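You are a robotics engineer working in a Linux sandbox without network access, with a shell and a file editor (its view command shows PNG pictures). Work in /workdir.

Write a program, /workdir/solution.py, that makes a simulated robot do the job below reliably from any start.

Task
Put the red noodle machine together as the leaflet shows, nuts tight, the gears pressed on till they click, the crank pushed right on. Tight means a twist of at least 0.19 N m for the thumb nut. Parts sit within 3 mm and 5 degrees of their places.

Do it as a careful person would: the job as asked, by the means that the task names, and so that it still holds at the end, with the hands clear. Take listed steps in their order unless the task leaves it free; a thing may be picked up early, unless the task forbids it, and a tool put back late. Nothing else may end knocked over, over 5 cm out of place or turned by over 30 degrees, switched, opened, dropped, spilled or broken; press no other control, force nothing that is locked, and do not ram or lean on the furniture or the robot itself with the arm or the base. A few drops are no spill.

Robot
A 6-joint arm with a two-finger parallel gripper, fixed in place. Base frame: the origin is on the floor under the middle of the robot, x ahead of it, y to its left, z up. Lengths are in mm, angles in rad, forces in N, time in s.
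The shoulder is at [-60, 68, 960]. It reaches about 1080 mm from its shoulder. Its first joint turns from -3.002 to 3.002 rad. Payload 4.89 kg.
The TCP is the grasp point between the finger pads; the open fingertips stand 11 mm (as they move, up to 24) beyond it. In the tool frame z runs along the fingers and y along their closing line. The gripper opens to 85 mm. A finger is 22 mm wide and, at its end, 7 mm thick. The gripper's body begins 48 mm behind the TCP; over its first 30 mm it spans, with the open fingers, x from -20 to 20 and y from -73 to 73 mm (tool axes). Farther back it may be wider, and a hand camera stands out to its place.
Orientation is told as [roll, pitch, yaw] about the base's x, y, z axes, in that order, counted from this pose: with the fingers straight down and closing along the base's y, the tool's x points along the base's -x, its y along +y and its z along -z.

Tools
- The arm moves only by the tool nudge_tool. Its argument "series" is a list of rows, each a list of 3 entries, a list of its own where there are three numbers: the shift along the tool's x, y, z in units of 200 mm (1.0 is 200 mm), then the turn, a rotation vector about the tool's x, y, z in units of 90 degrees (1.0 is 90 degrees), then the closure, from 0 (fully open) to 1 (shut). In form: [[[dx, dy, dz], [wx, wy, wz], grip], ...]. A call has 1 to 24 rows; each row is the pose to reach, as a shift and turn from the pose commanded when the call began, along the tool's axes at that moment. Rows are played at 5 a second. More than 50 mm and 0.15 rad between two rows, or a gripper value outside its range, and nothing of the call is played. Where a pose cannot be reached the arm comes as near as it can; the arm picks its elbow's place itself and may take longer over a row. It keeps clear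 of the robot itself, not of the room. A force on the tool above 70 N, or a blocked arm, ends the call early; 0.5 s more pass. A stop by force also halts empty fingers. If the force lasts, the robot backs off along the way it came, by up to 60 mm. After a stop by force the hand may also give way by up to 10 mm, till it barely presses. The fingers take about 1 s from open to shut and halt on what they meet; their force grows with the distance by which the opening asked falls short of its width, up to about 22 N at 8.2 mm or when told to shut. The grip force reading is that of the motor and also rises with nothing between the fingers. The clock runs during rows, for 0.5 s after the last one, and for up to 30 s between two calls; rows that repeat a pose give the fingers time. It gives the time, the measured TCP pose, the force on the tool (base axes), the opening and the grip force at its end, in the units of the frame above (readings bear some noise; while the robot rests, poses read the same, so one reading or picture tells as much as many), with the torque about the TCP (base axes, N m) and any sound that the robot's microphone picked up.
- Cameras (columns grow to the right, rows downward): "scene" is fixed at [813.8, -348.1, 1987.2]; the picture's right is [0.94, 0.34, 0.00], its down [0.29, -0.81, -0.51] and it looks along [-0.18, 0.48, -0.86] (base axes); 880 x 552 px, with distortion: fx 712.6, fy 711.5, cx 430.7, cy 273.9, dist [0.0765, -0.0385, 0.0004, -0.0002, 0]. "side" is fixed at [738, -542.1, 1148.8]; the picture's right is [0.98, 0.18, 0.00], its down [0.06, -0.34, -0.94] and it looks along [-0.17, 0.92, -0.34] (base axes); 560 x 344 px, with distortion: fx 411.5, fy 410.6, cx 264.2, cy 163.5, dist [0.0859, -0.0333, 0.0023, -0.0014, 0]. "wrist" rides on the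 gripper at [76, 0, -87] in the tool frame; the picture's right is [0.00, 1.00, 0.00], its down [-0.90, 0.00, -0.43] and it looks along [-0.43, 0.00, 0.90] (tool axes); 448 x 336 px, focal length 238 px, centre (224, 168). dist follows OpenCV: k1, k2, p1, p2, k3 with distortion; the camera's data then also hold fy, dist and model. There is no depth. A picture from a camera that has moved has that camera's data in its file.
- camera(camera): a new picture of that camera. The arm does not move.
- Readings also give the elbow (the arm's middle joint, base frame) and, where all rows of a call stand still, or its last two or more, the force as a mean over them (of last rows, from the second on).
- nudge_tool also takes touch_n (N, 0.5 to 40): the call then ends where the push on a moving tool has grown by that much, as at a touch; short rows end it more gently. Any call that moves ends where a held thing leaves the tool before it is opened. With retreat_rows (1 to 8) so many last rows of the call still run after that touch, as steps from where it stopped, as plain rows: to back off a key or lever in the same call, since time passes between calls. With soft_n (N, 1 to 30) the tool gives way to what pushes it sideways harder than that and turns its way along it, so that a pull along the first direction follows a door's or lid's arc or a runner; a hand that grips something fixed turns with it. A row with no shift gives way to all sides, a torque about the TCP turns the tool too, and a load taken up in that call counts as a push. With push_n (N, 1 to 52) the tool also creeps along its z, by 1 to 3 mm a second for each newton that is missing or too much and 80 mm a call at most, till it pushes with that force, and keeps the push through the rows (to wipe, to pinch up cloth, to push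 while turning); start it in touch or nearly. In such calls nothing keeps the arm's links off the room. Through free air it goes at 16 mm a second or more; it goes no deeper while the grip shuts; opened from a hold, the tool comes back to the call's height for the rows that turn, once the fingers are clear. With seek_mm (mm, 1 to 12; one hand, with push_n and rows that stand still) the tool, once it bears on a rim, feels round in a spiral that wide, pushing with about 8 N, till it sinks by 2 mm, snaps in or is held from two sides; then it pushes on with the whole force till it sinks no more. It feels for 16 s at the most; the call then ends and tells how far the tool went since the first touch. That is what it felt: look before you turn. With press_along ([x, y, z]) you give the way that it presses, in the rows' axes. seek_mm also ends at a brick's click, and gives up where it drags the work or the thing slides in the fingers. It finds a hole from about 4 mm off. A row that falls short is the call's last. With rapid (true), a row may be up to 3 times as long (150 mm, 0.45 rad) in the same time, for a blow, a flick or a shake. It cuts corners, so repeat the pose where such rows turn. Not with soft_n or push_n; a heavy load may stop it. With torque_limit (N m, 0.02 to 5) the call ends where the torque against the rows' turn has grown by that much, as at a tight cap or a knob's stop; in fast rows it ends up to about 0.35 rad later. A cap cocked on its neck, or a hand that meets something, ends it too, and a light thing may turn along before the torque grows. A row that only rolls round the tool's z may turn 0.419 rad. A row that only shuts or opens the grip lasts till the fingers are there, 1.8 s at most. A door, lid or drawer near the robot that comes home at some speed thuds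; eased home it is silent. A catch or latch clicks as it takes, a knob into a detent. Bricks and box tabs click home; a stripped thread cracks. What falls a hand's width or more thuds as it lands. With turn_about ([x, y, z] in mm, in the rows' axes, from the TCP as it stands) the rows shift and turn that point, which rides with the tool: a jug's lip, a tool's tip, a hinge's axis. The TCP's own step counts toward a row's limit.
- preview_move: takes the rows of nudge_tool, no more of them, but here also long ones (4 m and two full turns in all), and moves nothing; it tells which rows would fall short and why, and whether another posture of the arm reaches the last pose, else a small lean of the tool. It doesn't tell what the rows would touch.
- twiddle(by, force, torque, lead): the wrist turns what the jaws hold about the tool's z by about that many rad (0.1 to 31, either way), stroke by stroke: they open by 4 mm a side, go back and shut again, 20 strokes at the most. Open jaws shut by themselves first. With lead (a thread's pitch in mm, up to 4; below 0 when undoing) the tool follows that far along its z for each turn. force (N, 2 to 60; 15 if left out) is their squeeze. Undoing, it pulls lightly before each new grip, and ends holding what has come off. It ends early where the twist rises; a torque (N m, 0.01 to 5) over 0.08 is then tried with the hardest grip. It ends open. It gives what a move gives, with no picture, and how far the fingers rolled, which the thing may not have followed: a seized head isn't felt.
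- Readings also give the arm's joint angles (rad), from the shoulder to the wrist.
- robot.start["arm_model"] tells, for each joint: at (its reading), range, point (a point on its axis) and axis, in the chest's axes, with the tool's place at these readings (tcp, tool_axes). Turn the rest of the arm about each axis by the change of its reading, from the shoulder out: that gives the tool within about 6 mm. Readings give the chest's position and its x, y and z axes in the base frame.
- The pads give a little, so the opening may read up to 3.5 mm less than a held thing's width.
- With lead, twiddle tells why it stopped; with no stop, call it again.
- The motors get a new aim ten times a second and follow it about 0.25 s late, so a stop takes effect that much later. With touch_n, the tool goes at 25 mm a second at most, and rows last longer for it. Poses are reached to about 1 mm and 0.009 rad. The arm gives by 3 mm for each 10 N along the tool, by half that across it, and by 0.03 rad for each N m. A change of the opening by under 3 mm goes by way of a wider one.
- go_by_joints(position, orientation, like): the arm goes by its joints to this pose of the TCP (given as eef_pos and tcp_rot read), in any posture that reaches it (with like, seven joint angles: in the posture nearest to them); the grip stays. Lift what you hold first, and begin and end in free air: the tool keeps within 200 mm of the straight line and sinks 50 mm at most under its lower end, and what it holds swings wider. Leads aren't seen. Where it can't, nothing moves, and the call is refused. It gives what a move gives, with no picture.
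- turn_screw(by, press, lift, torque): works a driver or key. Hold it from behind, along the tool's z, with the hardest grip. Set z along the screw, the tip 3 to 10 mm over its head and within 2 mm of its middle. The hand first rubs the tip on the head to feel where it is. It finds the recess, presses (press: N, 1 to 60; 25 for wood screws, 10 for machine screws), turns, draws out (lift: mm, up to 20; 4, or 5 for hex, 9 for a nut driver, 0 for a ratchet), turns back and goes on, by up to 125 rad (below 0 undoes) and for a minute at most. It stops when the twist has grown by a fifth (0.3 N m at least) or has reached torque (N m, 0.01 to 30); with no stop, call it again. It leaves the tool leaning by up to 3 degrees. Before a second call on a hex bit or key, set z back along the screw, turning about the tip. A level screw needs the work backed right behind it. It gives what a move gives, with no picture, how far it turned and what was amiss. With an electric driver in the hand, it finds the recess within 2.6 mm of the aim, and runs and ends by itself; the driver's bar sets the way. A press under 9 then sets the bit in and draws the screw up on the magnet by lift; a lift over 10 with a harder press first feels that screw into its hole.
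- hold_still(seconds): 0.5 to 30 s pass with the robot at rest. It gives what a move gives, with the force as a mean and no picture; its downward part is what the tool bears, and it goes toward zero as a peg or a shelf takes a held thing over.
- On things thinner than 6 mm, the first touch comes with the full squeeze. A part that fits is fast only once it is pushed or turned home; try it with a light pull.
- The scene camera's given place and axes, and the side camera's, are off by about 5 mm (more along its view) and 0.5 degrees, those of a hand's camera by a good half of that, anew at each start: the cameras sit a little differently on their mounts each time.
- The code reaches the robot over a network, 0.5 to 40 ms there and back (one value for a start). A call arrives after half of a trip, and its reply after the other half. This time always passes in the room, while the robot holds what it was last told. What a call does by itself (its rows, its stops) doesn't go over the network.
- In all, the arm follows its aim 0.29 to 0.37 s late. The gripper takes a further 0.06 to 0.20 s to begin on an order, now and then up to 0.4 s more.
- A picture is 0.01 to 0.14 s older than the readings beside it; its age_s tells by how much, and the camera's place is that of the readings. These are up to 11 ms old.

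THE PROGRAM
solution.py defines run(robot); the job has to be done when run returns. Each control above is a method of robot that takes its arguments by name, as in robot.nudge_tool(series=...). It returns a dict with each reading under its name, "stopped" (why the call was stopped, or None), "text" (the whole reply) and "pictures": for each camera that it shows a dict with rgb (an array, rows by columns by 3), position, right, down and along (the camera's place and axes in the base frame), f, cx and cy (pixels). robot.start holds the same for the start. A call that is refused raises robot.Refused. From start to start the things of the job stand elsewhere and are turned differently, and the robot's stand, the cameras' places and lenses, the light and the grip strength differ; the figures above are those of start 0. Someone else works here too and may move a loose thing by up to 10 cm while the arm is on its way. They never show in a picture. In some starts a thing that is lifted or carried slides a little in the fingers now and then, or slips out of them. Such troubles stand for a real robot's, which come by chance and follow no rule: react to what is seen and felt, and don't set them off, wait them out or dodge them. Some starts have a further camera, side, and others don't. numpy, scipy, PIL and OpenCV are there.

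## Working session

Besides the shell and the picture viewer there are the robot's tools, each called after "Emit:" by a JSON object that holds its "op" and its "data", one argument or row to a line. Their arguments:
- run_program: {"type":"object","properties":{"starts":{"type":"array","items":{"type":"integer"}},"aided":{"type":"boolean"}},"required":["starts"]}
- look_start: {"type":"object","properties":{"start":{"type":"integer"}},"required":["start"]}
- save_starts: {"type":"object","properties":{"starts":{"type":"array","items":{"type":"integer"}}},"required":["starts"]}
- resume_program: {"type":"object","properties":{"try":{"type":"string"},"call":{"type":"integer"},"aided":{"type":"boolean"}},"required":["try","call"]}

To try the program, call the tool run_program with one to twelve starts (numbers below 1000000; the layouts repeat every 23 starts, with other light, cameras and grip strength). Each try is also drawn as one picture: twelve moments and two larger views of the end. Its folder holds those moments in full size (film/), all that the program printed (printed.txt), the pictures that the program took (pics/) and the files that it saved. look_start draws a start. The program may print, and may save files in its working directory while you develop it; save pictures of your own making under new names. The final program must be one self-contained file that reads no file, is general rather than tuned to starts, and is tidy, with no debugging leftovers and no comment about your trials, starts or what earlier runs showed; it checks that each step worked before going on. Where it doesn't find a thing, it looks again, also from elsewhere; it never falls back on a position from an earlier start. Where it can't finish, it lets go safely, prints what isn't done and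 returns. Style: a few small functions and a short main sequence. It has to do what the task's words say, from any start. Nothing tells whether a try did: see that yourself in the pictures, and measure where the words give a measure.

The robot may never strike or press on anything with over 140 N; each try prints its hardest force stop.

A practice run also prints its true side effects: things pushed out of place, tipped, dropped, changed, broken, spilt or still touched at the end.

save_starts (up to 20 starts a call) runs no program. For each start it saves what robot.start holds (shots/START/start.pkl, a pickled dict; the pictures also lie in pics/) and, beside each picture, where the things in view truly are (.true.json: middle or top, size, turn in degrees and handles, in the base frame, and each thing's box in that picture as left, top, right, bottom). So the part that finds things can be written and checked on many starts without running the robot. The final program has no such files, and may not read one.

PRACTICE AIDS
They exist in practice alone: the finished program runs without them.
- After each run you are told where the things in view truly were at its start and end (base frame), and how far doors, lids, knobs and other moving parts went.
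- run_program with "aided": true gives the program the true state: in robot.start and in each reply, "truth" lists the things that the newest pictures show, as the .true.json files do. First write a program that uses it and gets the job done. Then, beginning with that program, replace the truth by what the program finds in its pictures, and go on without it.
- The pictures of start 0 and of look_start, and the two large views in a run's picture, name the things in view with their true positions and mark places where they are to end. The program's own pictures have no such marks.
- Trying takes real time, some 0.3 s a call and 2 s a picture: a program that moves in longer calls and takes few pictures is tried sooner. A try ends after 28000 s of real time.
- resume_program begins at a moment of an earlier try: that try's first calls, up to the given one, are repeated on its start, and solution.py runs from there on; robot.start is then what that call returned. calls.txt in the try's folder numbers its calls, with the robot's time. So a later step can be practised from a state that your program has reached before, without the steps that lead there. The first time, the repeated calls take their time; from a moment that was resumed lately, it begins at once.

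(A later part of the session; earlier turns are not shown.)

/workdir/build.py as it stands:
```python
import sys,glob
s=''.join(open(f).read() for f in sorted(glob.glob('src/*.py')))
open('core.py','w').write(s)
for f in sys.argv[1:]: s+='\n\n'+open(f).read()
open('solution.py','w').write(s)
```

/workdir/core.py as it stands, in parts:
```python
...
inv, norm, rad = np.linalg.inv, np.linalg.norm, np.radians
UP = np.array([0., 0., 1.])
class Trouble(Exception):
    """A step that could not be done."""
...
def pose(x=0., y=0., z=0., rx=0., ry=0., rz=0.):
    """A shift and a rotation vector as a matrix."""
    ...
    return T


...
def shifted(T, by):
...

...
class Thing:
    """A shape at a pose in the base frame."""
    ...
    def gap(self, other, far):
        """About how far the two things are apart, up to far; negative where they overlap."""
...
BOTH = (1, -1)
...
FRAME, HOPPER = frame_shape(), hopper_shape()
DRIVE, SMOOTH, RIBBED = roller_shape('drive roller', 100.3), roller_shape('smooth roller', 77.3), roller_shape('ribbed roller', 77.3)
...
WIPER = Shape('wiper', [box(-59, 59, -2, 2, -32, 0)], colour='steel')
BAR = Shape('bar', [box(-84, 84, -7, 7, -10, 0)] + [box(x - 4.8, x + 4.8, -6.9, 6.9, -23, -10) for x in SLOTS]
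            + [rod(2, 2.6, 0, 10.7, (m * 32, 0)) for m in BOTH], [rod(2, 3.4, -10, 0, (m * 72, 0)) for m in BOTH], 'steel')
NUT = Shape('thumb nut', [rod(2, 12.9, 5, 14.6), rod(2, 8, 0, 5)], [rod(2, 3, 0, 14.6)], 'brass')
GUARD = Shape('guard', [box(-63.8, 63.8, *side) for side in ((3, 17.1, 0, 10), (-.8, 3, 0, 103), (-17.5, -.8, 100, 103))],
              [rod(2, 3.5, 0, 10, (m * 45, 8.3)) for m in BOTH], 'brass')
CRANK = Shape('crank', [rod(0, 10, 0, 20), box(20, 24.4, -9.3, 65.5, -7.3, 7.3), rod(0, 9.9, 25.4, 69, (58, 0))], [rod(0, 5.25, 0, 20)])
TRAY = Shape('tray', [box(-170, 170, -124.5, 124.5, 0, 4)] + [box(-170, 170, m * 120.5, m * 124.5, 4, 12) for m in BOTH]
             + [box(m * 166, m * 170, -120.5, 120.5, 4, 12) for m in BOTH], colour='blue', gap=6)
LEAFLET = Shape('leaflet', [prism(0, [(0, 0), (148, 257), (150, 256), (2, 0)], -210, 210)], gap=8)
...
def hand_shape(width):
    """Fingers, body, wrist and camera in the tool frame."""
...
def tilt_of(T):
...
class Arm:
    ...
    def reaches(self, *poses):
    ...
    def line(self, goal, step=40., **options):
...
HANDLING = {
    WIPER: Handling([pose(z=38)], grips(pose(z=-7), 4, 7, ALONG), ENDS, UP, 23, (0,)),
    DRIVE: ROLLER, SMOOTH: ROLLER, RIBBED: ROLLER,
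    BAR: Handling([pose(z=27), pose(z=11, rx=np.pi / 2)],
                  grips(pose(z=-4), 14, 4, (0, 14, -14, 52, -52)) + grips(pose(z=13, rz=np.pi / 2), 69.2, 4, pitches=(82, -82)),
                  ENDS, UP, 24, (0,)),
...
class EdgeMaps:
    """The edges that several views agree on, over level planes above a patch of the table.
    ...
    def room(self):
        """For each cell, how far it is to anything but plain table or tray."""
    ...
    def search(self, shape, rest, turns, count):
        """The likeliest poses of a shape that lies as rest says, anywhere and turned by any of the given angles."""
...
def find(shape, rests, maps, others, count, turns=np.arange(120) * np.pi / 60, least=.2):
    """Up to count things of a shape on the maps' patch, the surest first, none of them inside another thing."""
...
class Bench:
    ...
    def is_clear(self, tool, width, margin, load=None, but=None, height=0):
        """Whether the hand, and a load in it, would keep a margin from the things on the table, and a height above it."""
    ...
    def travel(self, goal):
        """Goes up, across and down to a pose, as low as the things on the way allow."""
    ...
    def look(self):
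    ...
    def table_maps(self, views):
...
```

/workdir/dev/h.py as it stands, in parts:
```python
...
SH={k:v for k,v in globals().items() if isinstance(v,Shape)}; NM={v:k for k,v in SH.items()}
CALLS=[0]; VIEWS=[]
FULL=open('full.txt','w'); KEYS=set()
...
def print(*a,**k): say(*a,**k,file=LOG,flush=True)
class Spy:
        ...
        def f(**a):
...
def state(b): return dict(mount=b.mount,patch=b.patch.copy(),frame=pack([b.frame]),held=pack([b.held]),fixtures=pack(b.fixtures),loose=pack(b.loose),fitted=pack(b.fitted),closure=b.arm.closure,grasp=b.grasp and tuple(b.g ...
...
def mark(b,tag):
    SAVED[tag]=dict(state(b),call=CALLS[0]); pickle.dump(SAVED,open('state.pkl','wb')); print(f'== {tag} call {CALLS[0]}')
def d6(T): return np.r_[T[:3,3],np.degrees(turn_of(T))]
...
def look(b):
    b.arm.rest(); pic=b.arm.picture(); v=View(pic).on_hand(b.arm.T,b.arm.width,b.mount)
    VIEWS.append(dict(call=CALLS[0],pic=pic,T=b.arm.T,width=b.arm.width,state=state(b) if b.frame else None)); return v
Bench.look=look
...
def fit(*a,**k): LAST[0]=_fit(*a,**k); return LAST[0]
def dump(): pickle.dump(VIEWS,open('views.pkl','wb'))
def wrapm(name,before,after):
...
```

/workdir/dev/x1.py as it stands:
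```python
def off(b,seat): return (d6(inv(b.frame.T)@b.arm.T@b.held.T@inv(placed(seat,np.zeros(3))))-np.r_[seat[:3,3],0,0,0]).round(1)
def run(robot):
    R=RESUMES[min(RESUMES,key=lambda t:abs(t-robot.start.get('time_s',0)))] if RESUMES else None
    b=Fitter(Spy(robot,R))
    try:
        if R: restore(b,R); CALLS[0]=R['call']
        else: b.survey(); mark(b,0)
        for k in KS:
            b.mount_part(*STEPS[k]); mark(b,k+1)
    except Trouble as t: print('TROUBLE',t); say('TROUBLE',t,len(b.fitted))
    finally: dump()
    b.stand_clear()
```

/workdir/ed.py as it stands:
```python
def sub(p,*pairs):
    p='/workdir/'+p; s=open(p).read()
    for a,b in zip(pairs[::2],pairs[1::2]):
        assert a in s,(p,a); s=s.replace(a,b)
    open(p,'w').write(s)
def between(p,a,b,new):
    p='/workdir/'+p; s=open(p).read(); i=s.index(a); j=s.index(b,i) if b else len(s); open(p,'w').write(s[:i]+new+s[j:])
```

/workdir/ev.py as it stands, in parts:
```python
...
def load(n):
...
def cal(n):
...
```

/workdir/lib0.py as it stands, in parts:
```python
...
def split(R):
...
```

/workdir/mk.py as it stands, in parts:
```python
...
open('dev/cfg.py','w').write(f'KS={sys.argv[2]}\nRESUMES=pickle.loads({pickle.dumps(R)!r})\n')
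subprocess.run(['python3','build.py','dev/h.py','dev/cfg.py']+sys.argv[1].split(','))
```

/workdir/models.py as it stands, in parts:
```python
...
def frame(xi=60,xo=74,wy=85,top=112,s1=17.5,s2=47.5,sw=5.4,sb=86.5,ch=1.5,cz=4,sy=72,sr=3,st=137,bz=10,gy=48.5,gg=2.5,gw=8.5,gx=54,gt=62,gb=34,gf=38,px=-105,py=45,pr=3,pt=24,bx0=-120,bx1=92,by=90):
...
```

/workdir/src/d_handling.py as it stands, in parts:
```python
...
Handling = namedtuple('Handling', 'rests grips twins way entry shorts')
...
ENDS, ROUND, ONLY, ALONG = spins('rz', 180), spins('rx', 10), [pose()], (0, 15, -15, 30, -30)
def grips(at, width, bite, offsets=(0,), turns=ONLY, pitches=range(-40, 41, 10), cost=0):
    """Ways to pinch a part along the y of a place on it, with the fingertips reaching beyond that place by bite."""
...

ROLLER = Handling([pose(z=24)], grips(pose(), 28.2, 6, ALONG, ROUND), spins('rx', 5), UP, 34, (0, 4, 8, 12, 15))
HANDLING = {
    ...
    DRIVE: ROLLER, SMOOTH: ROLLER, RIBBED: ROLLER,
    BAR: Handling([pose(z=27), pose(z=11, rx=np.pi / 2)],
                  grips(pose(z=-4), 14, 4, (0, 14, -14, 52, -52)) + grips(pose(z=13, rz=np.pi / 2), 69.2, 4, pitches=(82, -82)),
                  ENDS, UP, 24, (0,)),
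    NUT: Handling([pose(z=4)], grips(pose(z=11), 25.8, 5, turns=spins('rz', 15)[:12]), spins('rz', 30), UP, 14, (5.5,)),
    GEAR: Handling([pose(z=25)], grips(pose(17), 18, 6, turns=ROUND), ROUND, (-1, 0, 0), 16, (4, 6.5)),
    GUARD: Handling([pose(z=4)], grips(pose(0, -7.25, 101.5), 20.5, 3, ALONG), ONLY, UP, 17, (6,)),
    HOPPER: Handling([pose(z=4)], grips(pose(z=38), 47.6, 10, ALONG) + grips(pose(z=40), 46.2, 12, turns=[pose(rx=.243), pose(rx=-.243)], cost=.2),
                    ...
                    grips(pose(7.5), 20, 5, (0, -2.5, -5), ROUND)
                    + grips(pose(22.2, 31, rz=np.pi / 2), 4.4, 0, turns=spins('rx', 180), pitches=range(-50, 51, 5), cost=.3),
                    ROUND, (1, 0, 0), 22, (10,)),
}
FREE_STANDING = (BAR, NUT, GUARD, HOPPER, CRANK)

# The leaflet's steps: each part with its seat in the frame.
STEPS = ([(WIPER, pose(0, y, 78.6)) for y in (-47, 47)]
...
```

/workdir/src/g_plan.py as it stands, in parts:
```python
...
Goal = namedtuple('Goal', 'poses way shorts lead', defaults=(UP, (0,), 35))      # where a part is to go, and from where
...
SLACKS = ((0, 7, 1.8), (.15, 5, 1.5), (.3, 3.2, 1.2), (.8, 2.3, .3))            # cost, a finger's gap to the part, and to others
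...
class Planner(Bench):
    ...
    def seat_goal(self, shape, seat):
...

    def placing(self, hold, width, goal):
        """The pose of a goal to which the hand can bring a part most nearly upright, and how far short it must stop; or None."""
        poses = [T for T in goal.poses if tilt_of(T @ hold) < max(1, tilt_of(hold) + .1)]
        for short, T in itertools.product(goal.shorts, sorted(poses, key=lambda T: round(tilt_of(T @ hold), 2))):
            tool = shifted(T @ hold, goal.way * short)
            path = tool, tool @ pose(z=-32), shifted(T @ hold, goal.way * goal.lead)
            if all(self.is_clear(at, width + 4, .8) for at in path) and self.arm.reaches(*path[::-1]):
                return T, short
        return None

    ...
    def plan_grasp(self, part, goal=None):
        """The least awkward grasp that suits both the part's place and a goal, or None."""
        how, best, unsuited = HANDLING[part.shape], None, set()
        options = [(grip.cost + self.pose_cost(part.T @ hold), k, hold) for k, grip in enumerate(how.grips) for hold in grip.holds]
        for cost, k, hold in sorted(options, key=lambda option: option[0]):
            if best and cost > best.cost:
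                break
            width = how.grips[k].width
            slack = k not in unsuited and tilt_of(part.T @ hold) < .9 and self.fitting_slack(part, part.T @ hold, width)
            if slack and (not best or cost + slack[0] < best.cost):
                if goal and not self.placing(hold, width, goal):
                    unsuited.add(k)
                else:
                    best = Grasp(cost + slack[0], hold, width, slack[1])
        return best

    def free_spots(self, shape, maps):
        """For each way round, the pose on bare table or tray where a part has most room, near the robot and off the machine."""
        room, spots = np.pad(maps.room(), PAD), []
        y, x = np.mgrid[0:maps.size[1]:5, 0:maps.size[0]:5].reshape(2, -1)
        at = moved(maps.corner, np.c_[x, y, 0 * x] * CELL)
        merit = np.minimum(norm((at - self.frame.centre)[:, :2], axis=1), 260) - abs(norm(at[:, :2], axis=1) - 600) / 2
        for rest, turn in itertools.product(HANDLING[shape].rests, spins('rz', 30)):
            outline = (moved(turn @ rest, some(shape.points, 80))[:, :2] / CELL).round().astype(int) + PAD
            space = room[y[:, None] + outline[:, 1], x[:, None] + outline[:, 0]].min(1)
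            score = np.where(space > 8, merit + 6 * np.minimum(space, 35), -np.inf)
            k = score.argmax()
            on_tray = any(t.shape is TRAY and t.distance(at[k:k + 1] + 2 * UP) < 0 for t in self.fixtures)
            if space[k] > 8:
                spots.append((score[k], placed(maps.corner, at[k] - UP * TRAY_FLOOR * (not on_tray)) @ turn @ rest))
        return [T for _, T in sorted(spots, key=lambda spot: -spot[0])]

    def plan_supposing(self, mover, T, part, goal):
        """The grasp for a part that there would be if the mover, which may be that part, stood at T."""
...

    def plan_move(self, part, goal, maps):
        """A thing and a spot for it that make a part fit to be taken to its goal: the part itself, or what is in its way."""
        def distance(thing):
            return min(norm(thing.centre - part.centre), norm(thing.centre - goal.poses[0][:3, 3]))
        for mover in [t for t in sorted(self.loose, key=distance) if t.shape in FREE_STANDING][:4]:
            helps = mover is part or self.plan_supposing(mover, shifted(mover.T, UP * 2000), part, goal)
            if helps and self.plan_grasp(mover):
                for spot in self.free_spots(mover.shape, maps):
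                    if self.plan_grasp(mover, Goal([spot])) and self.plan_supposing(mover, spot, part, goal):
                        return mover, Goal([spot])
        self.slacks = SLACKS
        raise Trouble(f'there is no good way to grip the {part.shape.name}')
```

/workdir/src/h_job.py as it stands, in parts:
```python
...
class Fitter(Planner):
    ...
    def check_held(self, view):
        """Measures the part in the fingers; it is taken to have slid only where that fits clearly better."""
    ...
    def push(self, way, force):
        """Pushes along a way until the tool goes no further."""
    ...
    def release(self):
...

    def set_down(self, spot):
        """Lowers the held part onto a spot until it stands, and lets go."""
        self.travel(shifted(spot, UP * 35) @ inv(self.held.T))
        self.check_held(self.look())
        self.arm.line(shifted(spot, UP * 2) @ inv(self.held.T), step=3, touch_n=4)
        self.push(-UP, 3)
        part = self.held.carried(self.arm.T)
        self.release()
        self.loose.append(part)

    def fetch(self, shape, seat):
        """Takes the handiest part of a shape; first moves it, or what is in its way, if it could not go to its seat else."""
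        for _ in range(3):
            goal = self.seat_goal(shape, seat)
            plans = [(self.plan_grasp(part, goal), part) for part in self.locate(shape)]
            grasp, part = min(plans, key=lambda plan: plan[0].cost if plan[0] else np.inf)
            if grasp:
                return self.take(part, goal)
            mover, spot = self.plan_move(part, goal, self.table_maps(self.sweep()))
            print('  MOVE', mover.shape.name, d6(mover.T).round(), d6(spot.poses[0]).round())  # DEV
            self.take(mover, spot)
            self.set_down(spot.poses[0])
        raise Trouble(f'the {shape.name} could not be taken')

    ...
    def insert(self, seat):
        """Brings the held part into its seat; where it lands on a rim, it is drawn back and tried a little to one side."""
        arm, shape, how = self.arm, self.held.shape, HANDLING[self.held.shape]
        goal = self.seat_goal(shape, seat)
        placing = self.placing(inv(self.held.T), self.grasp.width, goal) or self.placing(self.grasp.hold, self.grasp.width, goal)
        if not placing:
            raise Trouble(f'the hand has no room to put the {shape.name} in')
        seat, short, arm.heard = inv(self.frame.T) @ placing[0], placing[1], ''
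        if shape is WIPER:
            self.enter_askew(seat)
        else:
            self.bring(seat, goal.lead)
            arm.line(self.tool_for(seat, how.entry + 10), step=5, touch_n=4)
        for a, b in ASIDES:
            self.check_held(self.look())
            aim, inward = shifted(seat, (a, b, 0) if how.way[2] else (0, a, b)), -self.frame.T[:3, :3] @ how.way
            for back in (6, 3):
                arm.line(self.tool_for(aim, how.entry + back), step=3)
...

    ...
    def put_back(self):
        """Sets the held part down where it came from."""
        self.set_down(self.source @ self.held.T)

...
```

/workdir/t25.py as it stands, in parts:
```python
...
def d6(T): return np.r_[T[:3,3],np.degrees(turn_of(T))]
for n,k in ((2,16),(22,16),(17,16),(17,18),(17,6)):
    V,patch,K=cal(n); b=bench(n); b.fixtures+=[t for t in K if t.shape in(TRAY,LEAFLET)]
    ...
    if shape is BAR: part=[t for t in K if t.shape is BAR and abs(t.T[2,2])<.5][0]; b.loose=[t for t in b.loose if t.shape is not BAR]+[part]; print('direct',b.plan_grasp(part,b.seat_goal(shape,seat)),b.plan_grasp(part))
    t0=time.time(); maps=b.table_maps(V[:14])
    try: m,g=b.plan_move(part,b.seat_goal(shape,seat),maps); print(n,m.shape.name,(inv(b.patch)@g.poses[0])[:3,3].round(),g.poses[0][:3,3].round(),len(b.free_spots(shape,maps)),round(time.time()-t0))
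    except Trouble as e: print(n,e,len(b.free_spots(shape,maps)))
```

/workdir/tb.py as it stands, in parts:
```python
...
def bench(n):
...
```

View /workdir/v/a.png

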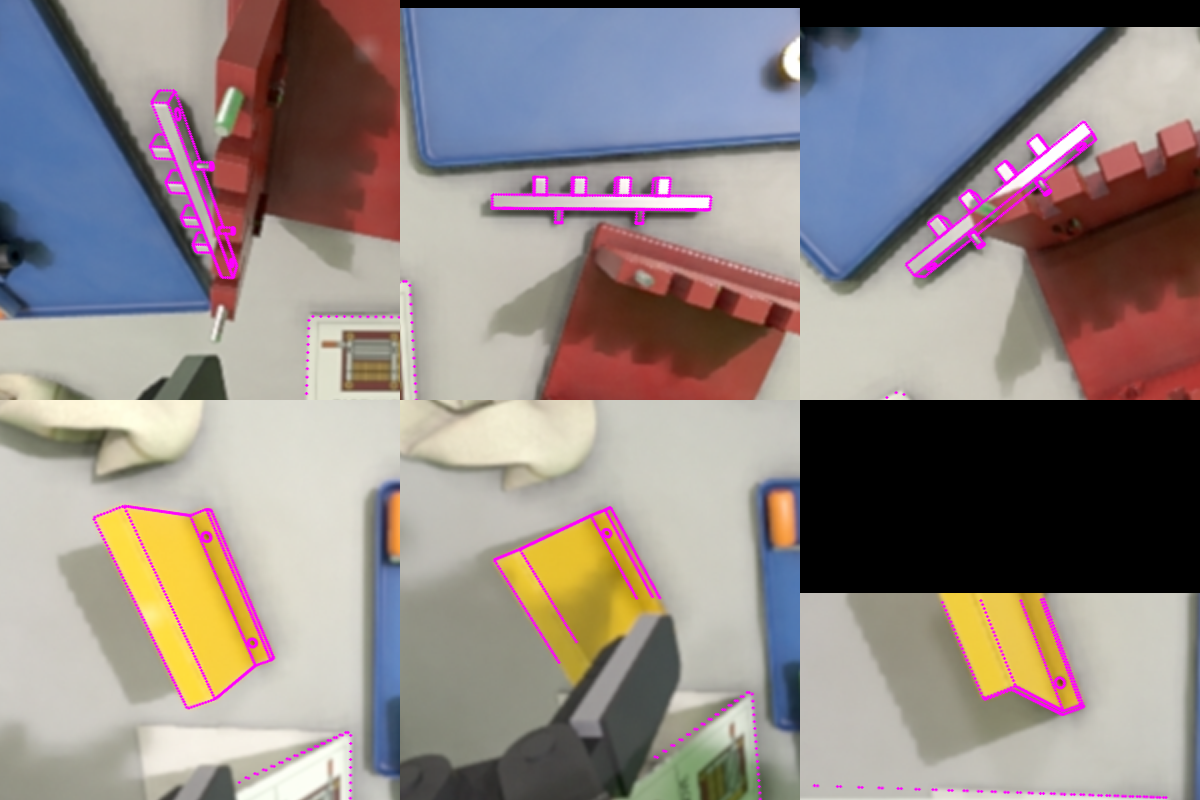

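```bash
cd /workdir && python3 - <<'E'
from ed import *
between('src/d_handling.py',"    BAR: Handling(","    NUT:",'''    BAR: Handling([pose(z=27), pose(z=11, rx=np.pi / 2)],
                  grips(pose(z=-4), 14, 4, (0, 14, -14, 52, -52)) + grips(pose(z=-11.5, rx=-np.pi / 2), 23, 3, (15, -15, 50, -50))
                  + grips(pose(z=13.5, rz=np.pi / 2), 69.2, 3.5, pitches=(82, -82)), ENDS, UP, 24, (0,)),
''')
between('src/d_handling.py',"    GUARD: Handling(","    HOPPER:",'''    GUARD: Handling([pose(z=4)], grips(LIP, 20.5, 8, ALONG + (48, -48)) + grips(LIP, 20.5, 3, ALONG, cost=.05)
                    + [g for m in BOTH for g in grips(LIP @ pose(rx=m * .25), 20.5, 7, ALONG, cost=.4)], ONLY, UP, 17, (6.5, 8)),
''')
sub('src/d_handling.py',"ROLLER = Handling","LIP = pose(0, -7.25, 101.5)\nROLLER = Handling","pose(22.2, 31,","pose(22.2, 32.5,",
"FREE_STANDING = (BAR, NUT, GUARD, HOPPER, CRANK)\n","FREE_STANDING = (BAR, NUT, GUARD, HOPPER, CRANK)\nROCKED = [pose(0, m * 7, -23, rx=-m * .21) @ pose(0, -m * 7, 23) for m in BOTH]      # leans from which a bar drops onto its legs\n")
between('src/g_plan.py',"    def plan_move(",None,'''    def plan_move(self, part, goal, maps):
        """A thing and a spot for it that bring a part nearer to its goal: the part itself, or what is in its way."""
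        def distance(thing):
            return min(norm(thing.centre - part.centre), norm(thing.centre - goal.poses[0][:3, 3]))
        for mover in [t for t in sorted(self.loose, key=distance) if t.shape in FREE_STANDING][:4]:
            helps = mover is part or self.plan_supposing(mover, shifted(mover.T, UP * 2000), part, goal)
            spots = self.free_spots(mover.shape, maps) if helps and self.plan_grasp(mover) else []
            upright = Goal([T for spot in spots if spot.poses[0][2, 2] > .9 for T in spot.poses])
            for then, spot in itertools.product([goal] + [upright] * (mover is part and part.T[2, 2] < .9), spots):
                if self.plan_grasp(mover, spot) and self.plan_supposing(mover, spot.poses[0], part, then):
                    return mover, spot
        self.slacks = SLACKS
        raise Trouble(f'there is no good way to grip the {part.shape.name}')


''')
sub('src/g_plan.py',"        return [T for _, T in sorted(spots, key=lambda spot: -spot[0])]",
"        return [Goal([T @ lean for lean in ONLY + ROCKED * (shape is BAR and int(T[2, 2] > .9))]) for _, T in sorted(spots, key=lambda spot: -spot[0])]",
"def placing(self, hold, width, goal):","def placing(self, hold, width, goal, part=None):","self.is_clear(at, width + 4, .8)","self.is_clear(at, width + 4, .8, but=part)",
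"not self.placing(hold, width, goal):","not self.placing(hold, width, goal, part):",
"the pose on bare table or tray where a part has most room, near the robot and off the machine","the spot on bare table or tray where a part has most room, near the robot and off the machine")
between('src/h_job.py',"    def set_down(","    def fetch(",'''    def choose_placing(self, goal):
        """Where the held part is to go; the grasp as planned counts if the grasp as measured leaves too little room."""
        placing = self.placing(inv(self.held.T), self.grasp.width, goal) or self.placing(self.grasp.hold, self.grasp.width, goal)
        if not placing:
            raise Trouble(f'the hand has no room to let go of the {self.held.shape.name}')
        return placing

    def set_down(self, T, rests_at):
        """Lowers the held part to a pose until it stands, and lets go."""
        self.travel(shifted(T, UP * 35) @ inv(self.held.T))
        self.check_held(self.look())
        self.arm.line(shifted(T, UP * 2) @ inv(self.held.T), step=3, touch_n=4)
        self.push(-UP, 3)
        part = Thing(self.held.shape, rests_at)
        self.release()
        self.loose.append(part)

''')
sub('src/h_job.py',"self.set_down(spot.poses[0])","self.set_down(self.choose_placing(spot)[0], spot.poses[0])","self.set_down(self.source @ self.held.T)","self.set_down(*[self.source @ self.held.T] * 2)",
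'''        placing = self.placing(inv(self.held.T), self.grasp.width, goal) or self.placing(self.grasp.hold, self.grasp.width, goal)
        if not placing:
            raise Trouble(f'the hand has no room to put the {shape.name} in')
        seat, short, arm.heard = inv(self.frame.T) @ placing[0], placing[1], \'\'''','''        twin, short = self.choose_placing(goal)
        seat, arm.heard = inv(self.frame.T) @ twin, \'\'''')
between('t25.py',"    t0=",None,'''    t0=time.time(); maps=b.table_maps(V[:14])
    for _ in range(3):
        goal=b.seat_goal(shape,seat); g=b.plan_grasp(part,goal)
        if g: print('   direct',round(np.degrees(tilt_of(part.T@g.hold))),g[2:]); break
        try: m,s=b.plan_move(part,goal,maps)
        except Trouble as e: print(n,e); break
        g=b.plan_grasp(m,s); T=b.placing(g.hold,g.width,s,m)[0]
        print(n,m.shape.name,'cost %.2f'%g.cost,g[2:],[round(np.degrees(tilt_of(x@g.hold))) for x in(m.T,T)],(inv(b.patch)@s.poses[0])[:3,3].round(),(T@g.hold)[:3,2],round(time.time()-t0)); m.T=s.poses[0]
''')
E
python3 build.py; python3 t25.py;  python3 tb.py "(0,2,3,4,6,8,19)"
```

```text
0: bar 20 20 7.0 0 14 | 2s
2: NO guard (pick True) | crank 20 30 7.0 10 20 | 4s
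3: ribbe 0 40 7.0 4 28.2 | NO guard (pick True) | 4s
4: guard 10 10 7.0 8 20.5 | crank 20 30 7.0 10 20 | 2s
6: guard 10 10 7.0 8 20.5 | crank 20 30 7.0 10 20 | 2s
8: guard 10 10 7.0 8 20.5 | NO crank (pick True) | 6s
19: NO guard (pick True) | crank 20 30 7.0 10 20 | 4sTraceback (most recent call last):
  File "/workdir/t25.py", line 15, in <module>
    try: m,s=b.plan_move(part,goal,maps)
             ~~~~~~~~~~~^^^^^^^^^^^^^^^^
  File "/workdir/core.py", line 954, in plan_move
    for then, spot in itertools.product([goal] + [upright] * (mover is part and part.T[2, 2] < .9), spots):
                                                 ~~~~~~~~~~^~~~~~~~~~~~~~~~~~~~~~~~~~~~~~~~~~~~~~~
TypeError: can't multiply sequence by non-int of type 'numpy.bool'
```

```bash
cd /workdir && python3 - <<'E'
from ed import *
sub('src/g_plan.py',"itertools.product([goal] + [upright] * (mover is part and part.T[2, 2] < .9), spots)","itertools.product([goal, upright] if mover is part and part.T[2, 2] < .9 else [goal], spots)",
"for lean in ONLY + ROCKED * (shape is BAR and int(T[2, 2] > .9))]","for lean in (ROCKED if shape is BAR and T[2, 2] > .9 else ONLY)]")
sub('src/d_handling.py',"for m in BOTH]      # leans","for m in (0, 1, -1)]      # leans")
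E
python3 build.py; python3 t25.py
```

```text
2 guard cost 0.65 (20.5, 34.5) [10, 10] [550. 120.   0.] [ 0.   -0.17 -0.98] 4
   direct 0 (20.5, 34.5)
22 guard cost 1.18 (20.5, 34.5) [24, 24] [510.  70.   0.] [ 0.06  0.41 -0.91] 4
   direct 0 (20.5, 34.5)
17 guard cost 0.65 (20.5, 34.5) [10, 10] [540. 110.   0.] [-0.15 -0.09 -0.98] 3
   direct 0 (20.5, 34.5)
17 crank cost 2.17 (4.4, 10.8) [45, 45] [510. 180.  10.] [ 0.    0.71 -0.71] 9
   direct 0 (20, 34)
direct None None
17 there is no good way to grip the bar
```

```bash
cd /workdir && cat > t24.py <<'E'
from tb import *
np.set_printoptions(precision=2,suppress=True,linewidth=170)
def rep(b,part,tool,w): return [int(b.arm.reaches(T)) for T in (tool,tool@pose(z=-45),shifted(tool,UP*35))],[(t.shape.name,round(float(Thing(hand_shape(round(w+7)),tool).gap(t,3)),1)) for t in b.things if Thing(hand_shape(round(w+7)),tool).gap(t,3)<3],round(float(Thing(hand_shape(round(w+7)),tool).bottom-740),1)
b=bench(17);V,patch,K=cal(17); part=[t for t in K if t.shape is BAR and abs(t.T[2,2])<.5][0]; b.loose=[part];b.fixtures+=[t for t in K if t.shape in(TRAY,LEAFLET)]
print([ (t.shape.name,t.T[:3,3]) for t in K if t.shape is FRAME],b.frame.T[:3,3])
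for off in (50,-50):
  for p in (0,20,-20,40,-40):
    g=grips(pose(z=-11.5, rx=-np.pi / 2), 23, 3, (off,),pitches=(p,))[0]; print(off,p,rep(b,part,part.T@g.holds[0],23))
E
python3 t24.py | cut -c1-200; python3 - <<'E'
import re,collections
for run in ('013_start14','015_start14'):
  try: t=open(f'/workdir/runs/{run}/full.txt').read()
  except: continue
  d=collections.defaultdict(list)
  for blk in t.split('\n#'):
    if 'hold_still' in blk[:30]:
        w=float(re.search(r'width: ([\d.]+)',blk)[1]); f=re.search(r'mean force: \[(.*?)\]',blk)
        if f: d[round(w)].append(float(f[1].split(',')[2]))
  print({k:round(sorted(v)[len(v)//2],2) for k,v in sorted(d.items())})
E
```

```text
[('frame', array([ 742.34, -281.67,  739.45]))] [ 742.53 -282.04  740.  ]
50 0 ([1, 1, 1], [('frame', -11.0), ('tray', 1.0)], 1.9)
50 20 ([1, 1, 1], [('frame', -7.1), ('tray', 1.0)], -1.7)
50 -20 ([1, 1, 1], [('frame', -9.4), ('tray', -0.2)], -1.7)
50 40 ([1, 1, 1], [('frame', -2.6), ('tray', 0.9)], -4.6)
50 -40 ([0, 0, 0], [('frame', -13.1), ('bar', 0.2), ('tray', -0.7)], -4.6)
-50 0 ([1, 1, 1], [('tray', -0.9)], 2.1)
-50 20 ([1, 1, 1], [('frame', -7.9), ('tray', -1.3)], -1.5)
-50 -20 ([0, 0, 0], [('tray', -1.7)], -1.4)
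-50 40 ([1, 1, 1], [('frame', -11.3), ('bar', 0.2), ('tray', -1.9)], -4.3)
-50 -40 ([0, 0, 0], [('tray', -3.5)], -4.3)
{0: 0.15, 18: -0.17, 20: -0.79, 21: -0.86, 25: -0.29, 26: -0.07, 32: -0.02, 35: 0.08, 47: -1.03, 53: -0.28, 62: 0.19, 85: 0.04, 86: -0.14}
```

```bash
cd /workdir && python3 - <<'E'
from ed import *
sub('src/d_handling.py',"grips(pose(z=-4), 14, 4, (0, 14, -14, 52, -52)) + grips(pose(z=-11.5, rx=-np.pi / 2), 23, 3, (15, -15, 50, -50))\n",
"grips(pose(z=-4), 14, 4, (0, 14, -14, 52, -52)) + grips(pose(z=-11.5, rx=-np.pi / 2), 23, 1.5, (15, -15, 50, -50))\n                  + grips(pose(z=-5, rx=-np.pi / 2), 10, 1.5, (67, -67))\n")
sub('t25.py',"((2,16),(22,16),(17,16),(17,18),(17,6))","((17,6),)")
E
python3 build.py; python3 t25.py
```

```text
direct None Grasp(cost=np.float64(0.7052289567891249), hold=array([[ -1. ,   0. ,   0. , -67. ],
       [ -0. ,   0. ,  -1. ,  22.8],
       [ -0. ,  -1. ,  -0. ,  -5. ],
       [  0. ,   0. ,   0. ,   1. ]]), width=10, opening=24)
17 bar cost 0.71 (10, 24) [2, 0] [540.  90.   7.] [ 0. -0. -1.] 2
   direct 8 (69.2, 83.2)
```

```bash
cd /workdir && ls runs/013_start2/pics | head -4; ls runs/013_start2/pics | wc -l; cat runs/013_start2/pics/$(ls runs/013_start2/pics | grep json | sed -n 5p) | tr -d ' \n' | cut -c1-400; echo; cat sv.py z.py; du -sh runs; df -h /workdir | tail -1; free -m | head -2; cat > t26.py <<'E'
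from ev import *
import resource
V,patch,K=cal(2); print(resource.getrusage(0).ru_maxrss//1000)
maps=EdgeMaps(V[:14],patch,(660,400)); t0=time.time()
for s in (FRAME,TRAY): find(s,[pose()],maps,[],1)
for s in (SMOOTH,GUARD,CRANK,HOPPER,NUT,WIPER,BAR): find(s,HANDLING[s].rests,maps,[],1)
print(resource.getrusage(0).ru_maxrss//1000,len(maps.levels),time.time()-t0)
E
python3 t26.py
```

```text
000_scene.json
000_scene.png
000_side.json
000_side.png
210
{"position":[577.1,272.5,1125.2],"right":[0.9882,0.0214,0.1512],"down":[-0.0451,-0.905,0.4231],"along":[0.1459,-0.4249,-0.8934],"f":237.5,"cx":224.0,"cy":168.0,"age_s":0.119}

"""python3 sv.py run 'calls' [cols] [scale] [overlay 0/1] [crop x0,y0,x1,y1]: views of a run with the state drawn in"""
from ev import *
import core
from mont import mont
SH={k:v for k,v in vars(core).items() if isinstance(v,Shape)}
def unpack(l): return [Thing(SH[k],T) for k,T in l]
def getviews(run):
    L=pickle.load(open(f'runs/{run}/views.pkl','rb')); out=[]
    for l in L:
        s=l['state']; v=View(l['pic']).on_hand(l['T'],l['width'],s['mount'] if s else np.eye(4)); v.call=l['call']; v.s=s; v.width=l['width']
        if s:
            v.frame=unpack(s['frame'])[0]; v.held=[t.carried(l['T']) for t in unpack(s['held'])]; v.fitted=[t.carried(v.frame.T) for t in unpack(s['fitted'])]; v.loose=unpack(s['loose']); v.fixtures=unpack(s['fixtures'])
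        out.append(v)
    return out
if __name__=='__main__':
    a=sys.argv+[None]*5; V=getviews(a[1]); calls=eval(a[2]); sc=float(a[4] or 1); ims=[]; N=[]
    for c in calls:
        v=min(V,key=lambda v:abs(v.call-c)); o=a[5] or '1'
        im=draw(v,[] if o=='0' or not v.s else v.held if o=='h' else v.held+[v.frame]+v.fitted+v.loose,sc)
        if a[6]: x0,y0,x1,y1=(int(k*sc) for k in eval(a[6])); im=im[y0:y1,x0:x1]
        ims.append(im[::-1,::-1]); N.append(v.call)
    mont(ims,N,'v/a.png',int(a[3] or 3),1)
"""python3 z.py run 'list of (call,x0,y0,x1,y1)' scale cols: raw and overlay crops side by side"""
from sv import *
a=sys.argv; V=getviews(a[1]); sc=float(a[3]); ims=[];N=[]
for c,x0,y0,x1,y1 in eval(a[2]):
    v=min(V,key=lambda v:abs(v.call-c))
    for th in ([],v.held+[v.frame]+v.fitted+v.loose):
        im=draw(v,th,sc)[::-1,::-1][int(y0*sc):int(y1*sc),int(x0*sc):int(x1*sc)]
        ims.append(im);N.append(v.call)
mont(ims,N,'v/a.png',int(a[4]),1)
834M	runs
/dev/vda        252G  2.3G   79G   3% /
               total        used        free      shared  buff/cache   available
Mem:            3984         362        3490          13         355        3622
210
234 14 20.695739030838013
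```

```bash
cd /workdir && python3 - <<'E'
from ed import *
sub('dev/h.py',"VIEWS.append(dict(call=CALLS[0],pic=pic,T=b.arm.T,width=b.arm.width,state=state(b) if b.frame else None)); return v",
"pickle.dump(dict(call=CALLS[0],pic=pic,T=b.arm.T,width=b.arm.width,state=state(b) if b.frame else None),VIEWS); VIEWS.flush(); return v",
"VIEWS=[]","VIEWS=open('views.pkl','wb')","def dump(): pickle.dump(VIEWS,open('views.pkl','wb'))","def dump(): say('cpu',round(time.process_time()))",
"print(f'== {tag} call {CALLS[0]}')","print(f'== {tag} call {CALLS[0]} cpu {time.process_time():.0f}')")
sub('sv.py',"L=pickle.load(open(f'runs/{run}/views.pkl','rb')); out=[]","""f=open(f'runs/{run}/views.pkl','rb'); L=[]; out=[]
    while f.peek(1):
        x=pickle.load(f); L+=x if isinstance(x,list) else [x]""")
E
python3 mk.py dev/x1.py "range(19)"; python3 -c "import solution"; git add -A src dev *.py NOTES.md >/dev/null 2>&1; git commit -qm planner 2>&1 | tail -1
```

```text
bash: line 138: git: command not found
```

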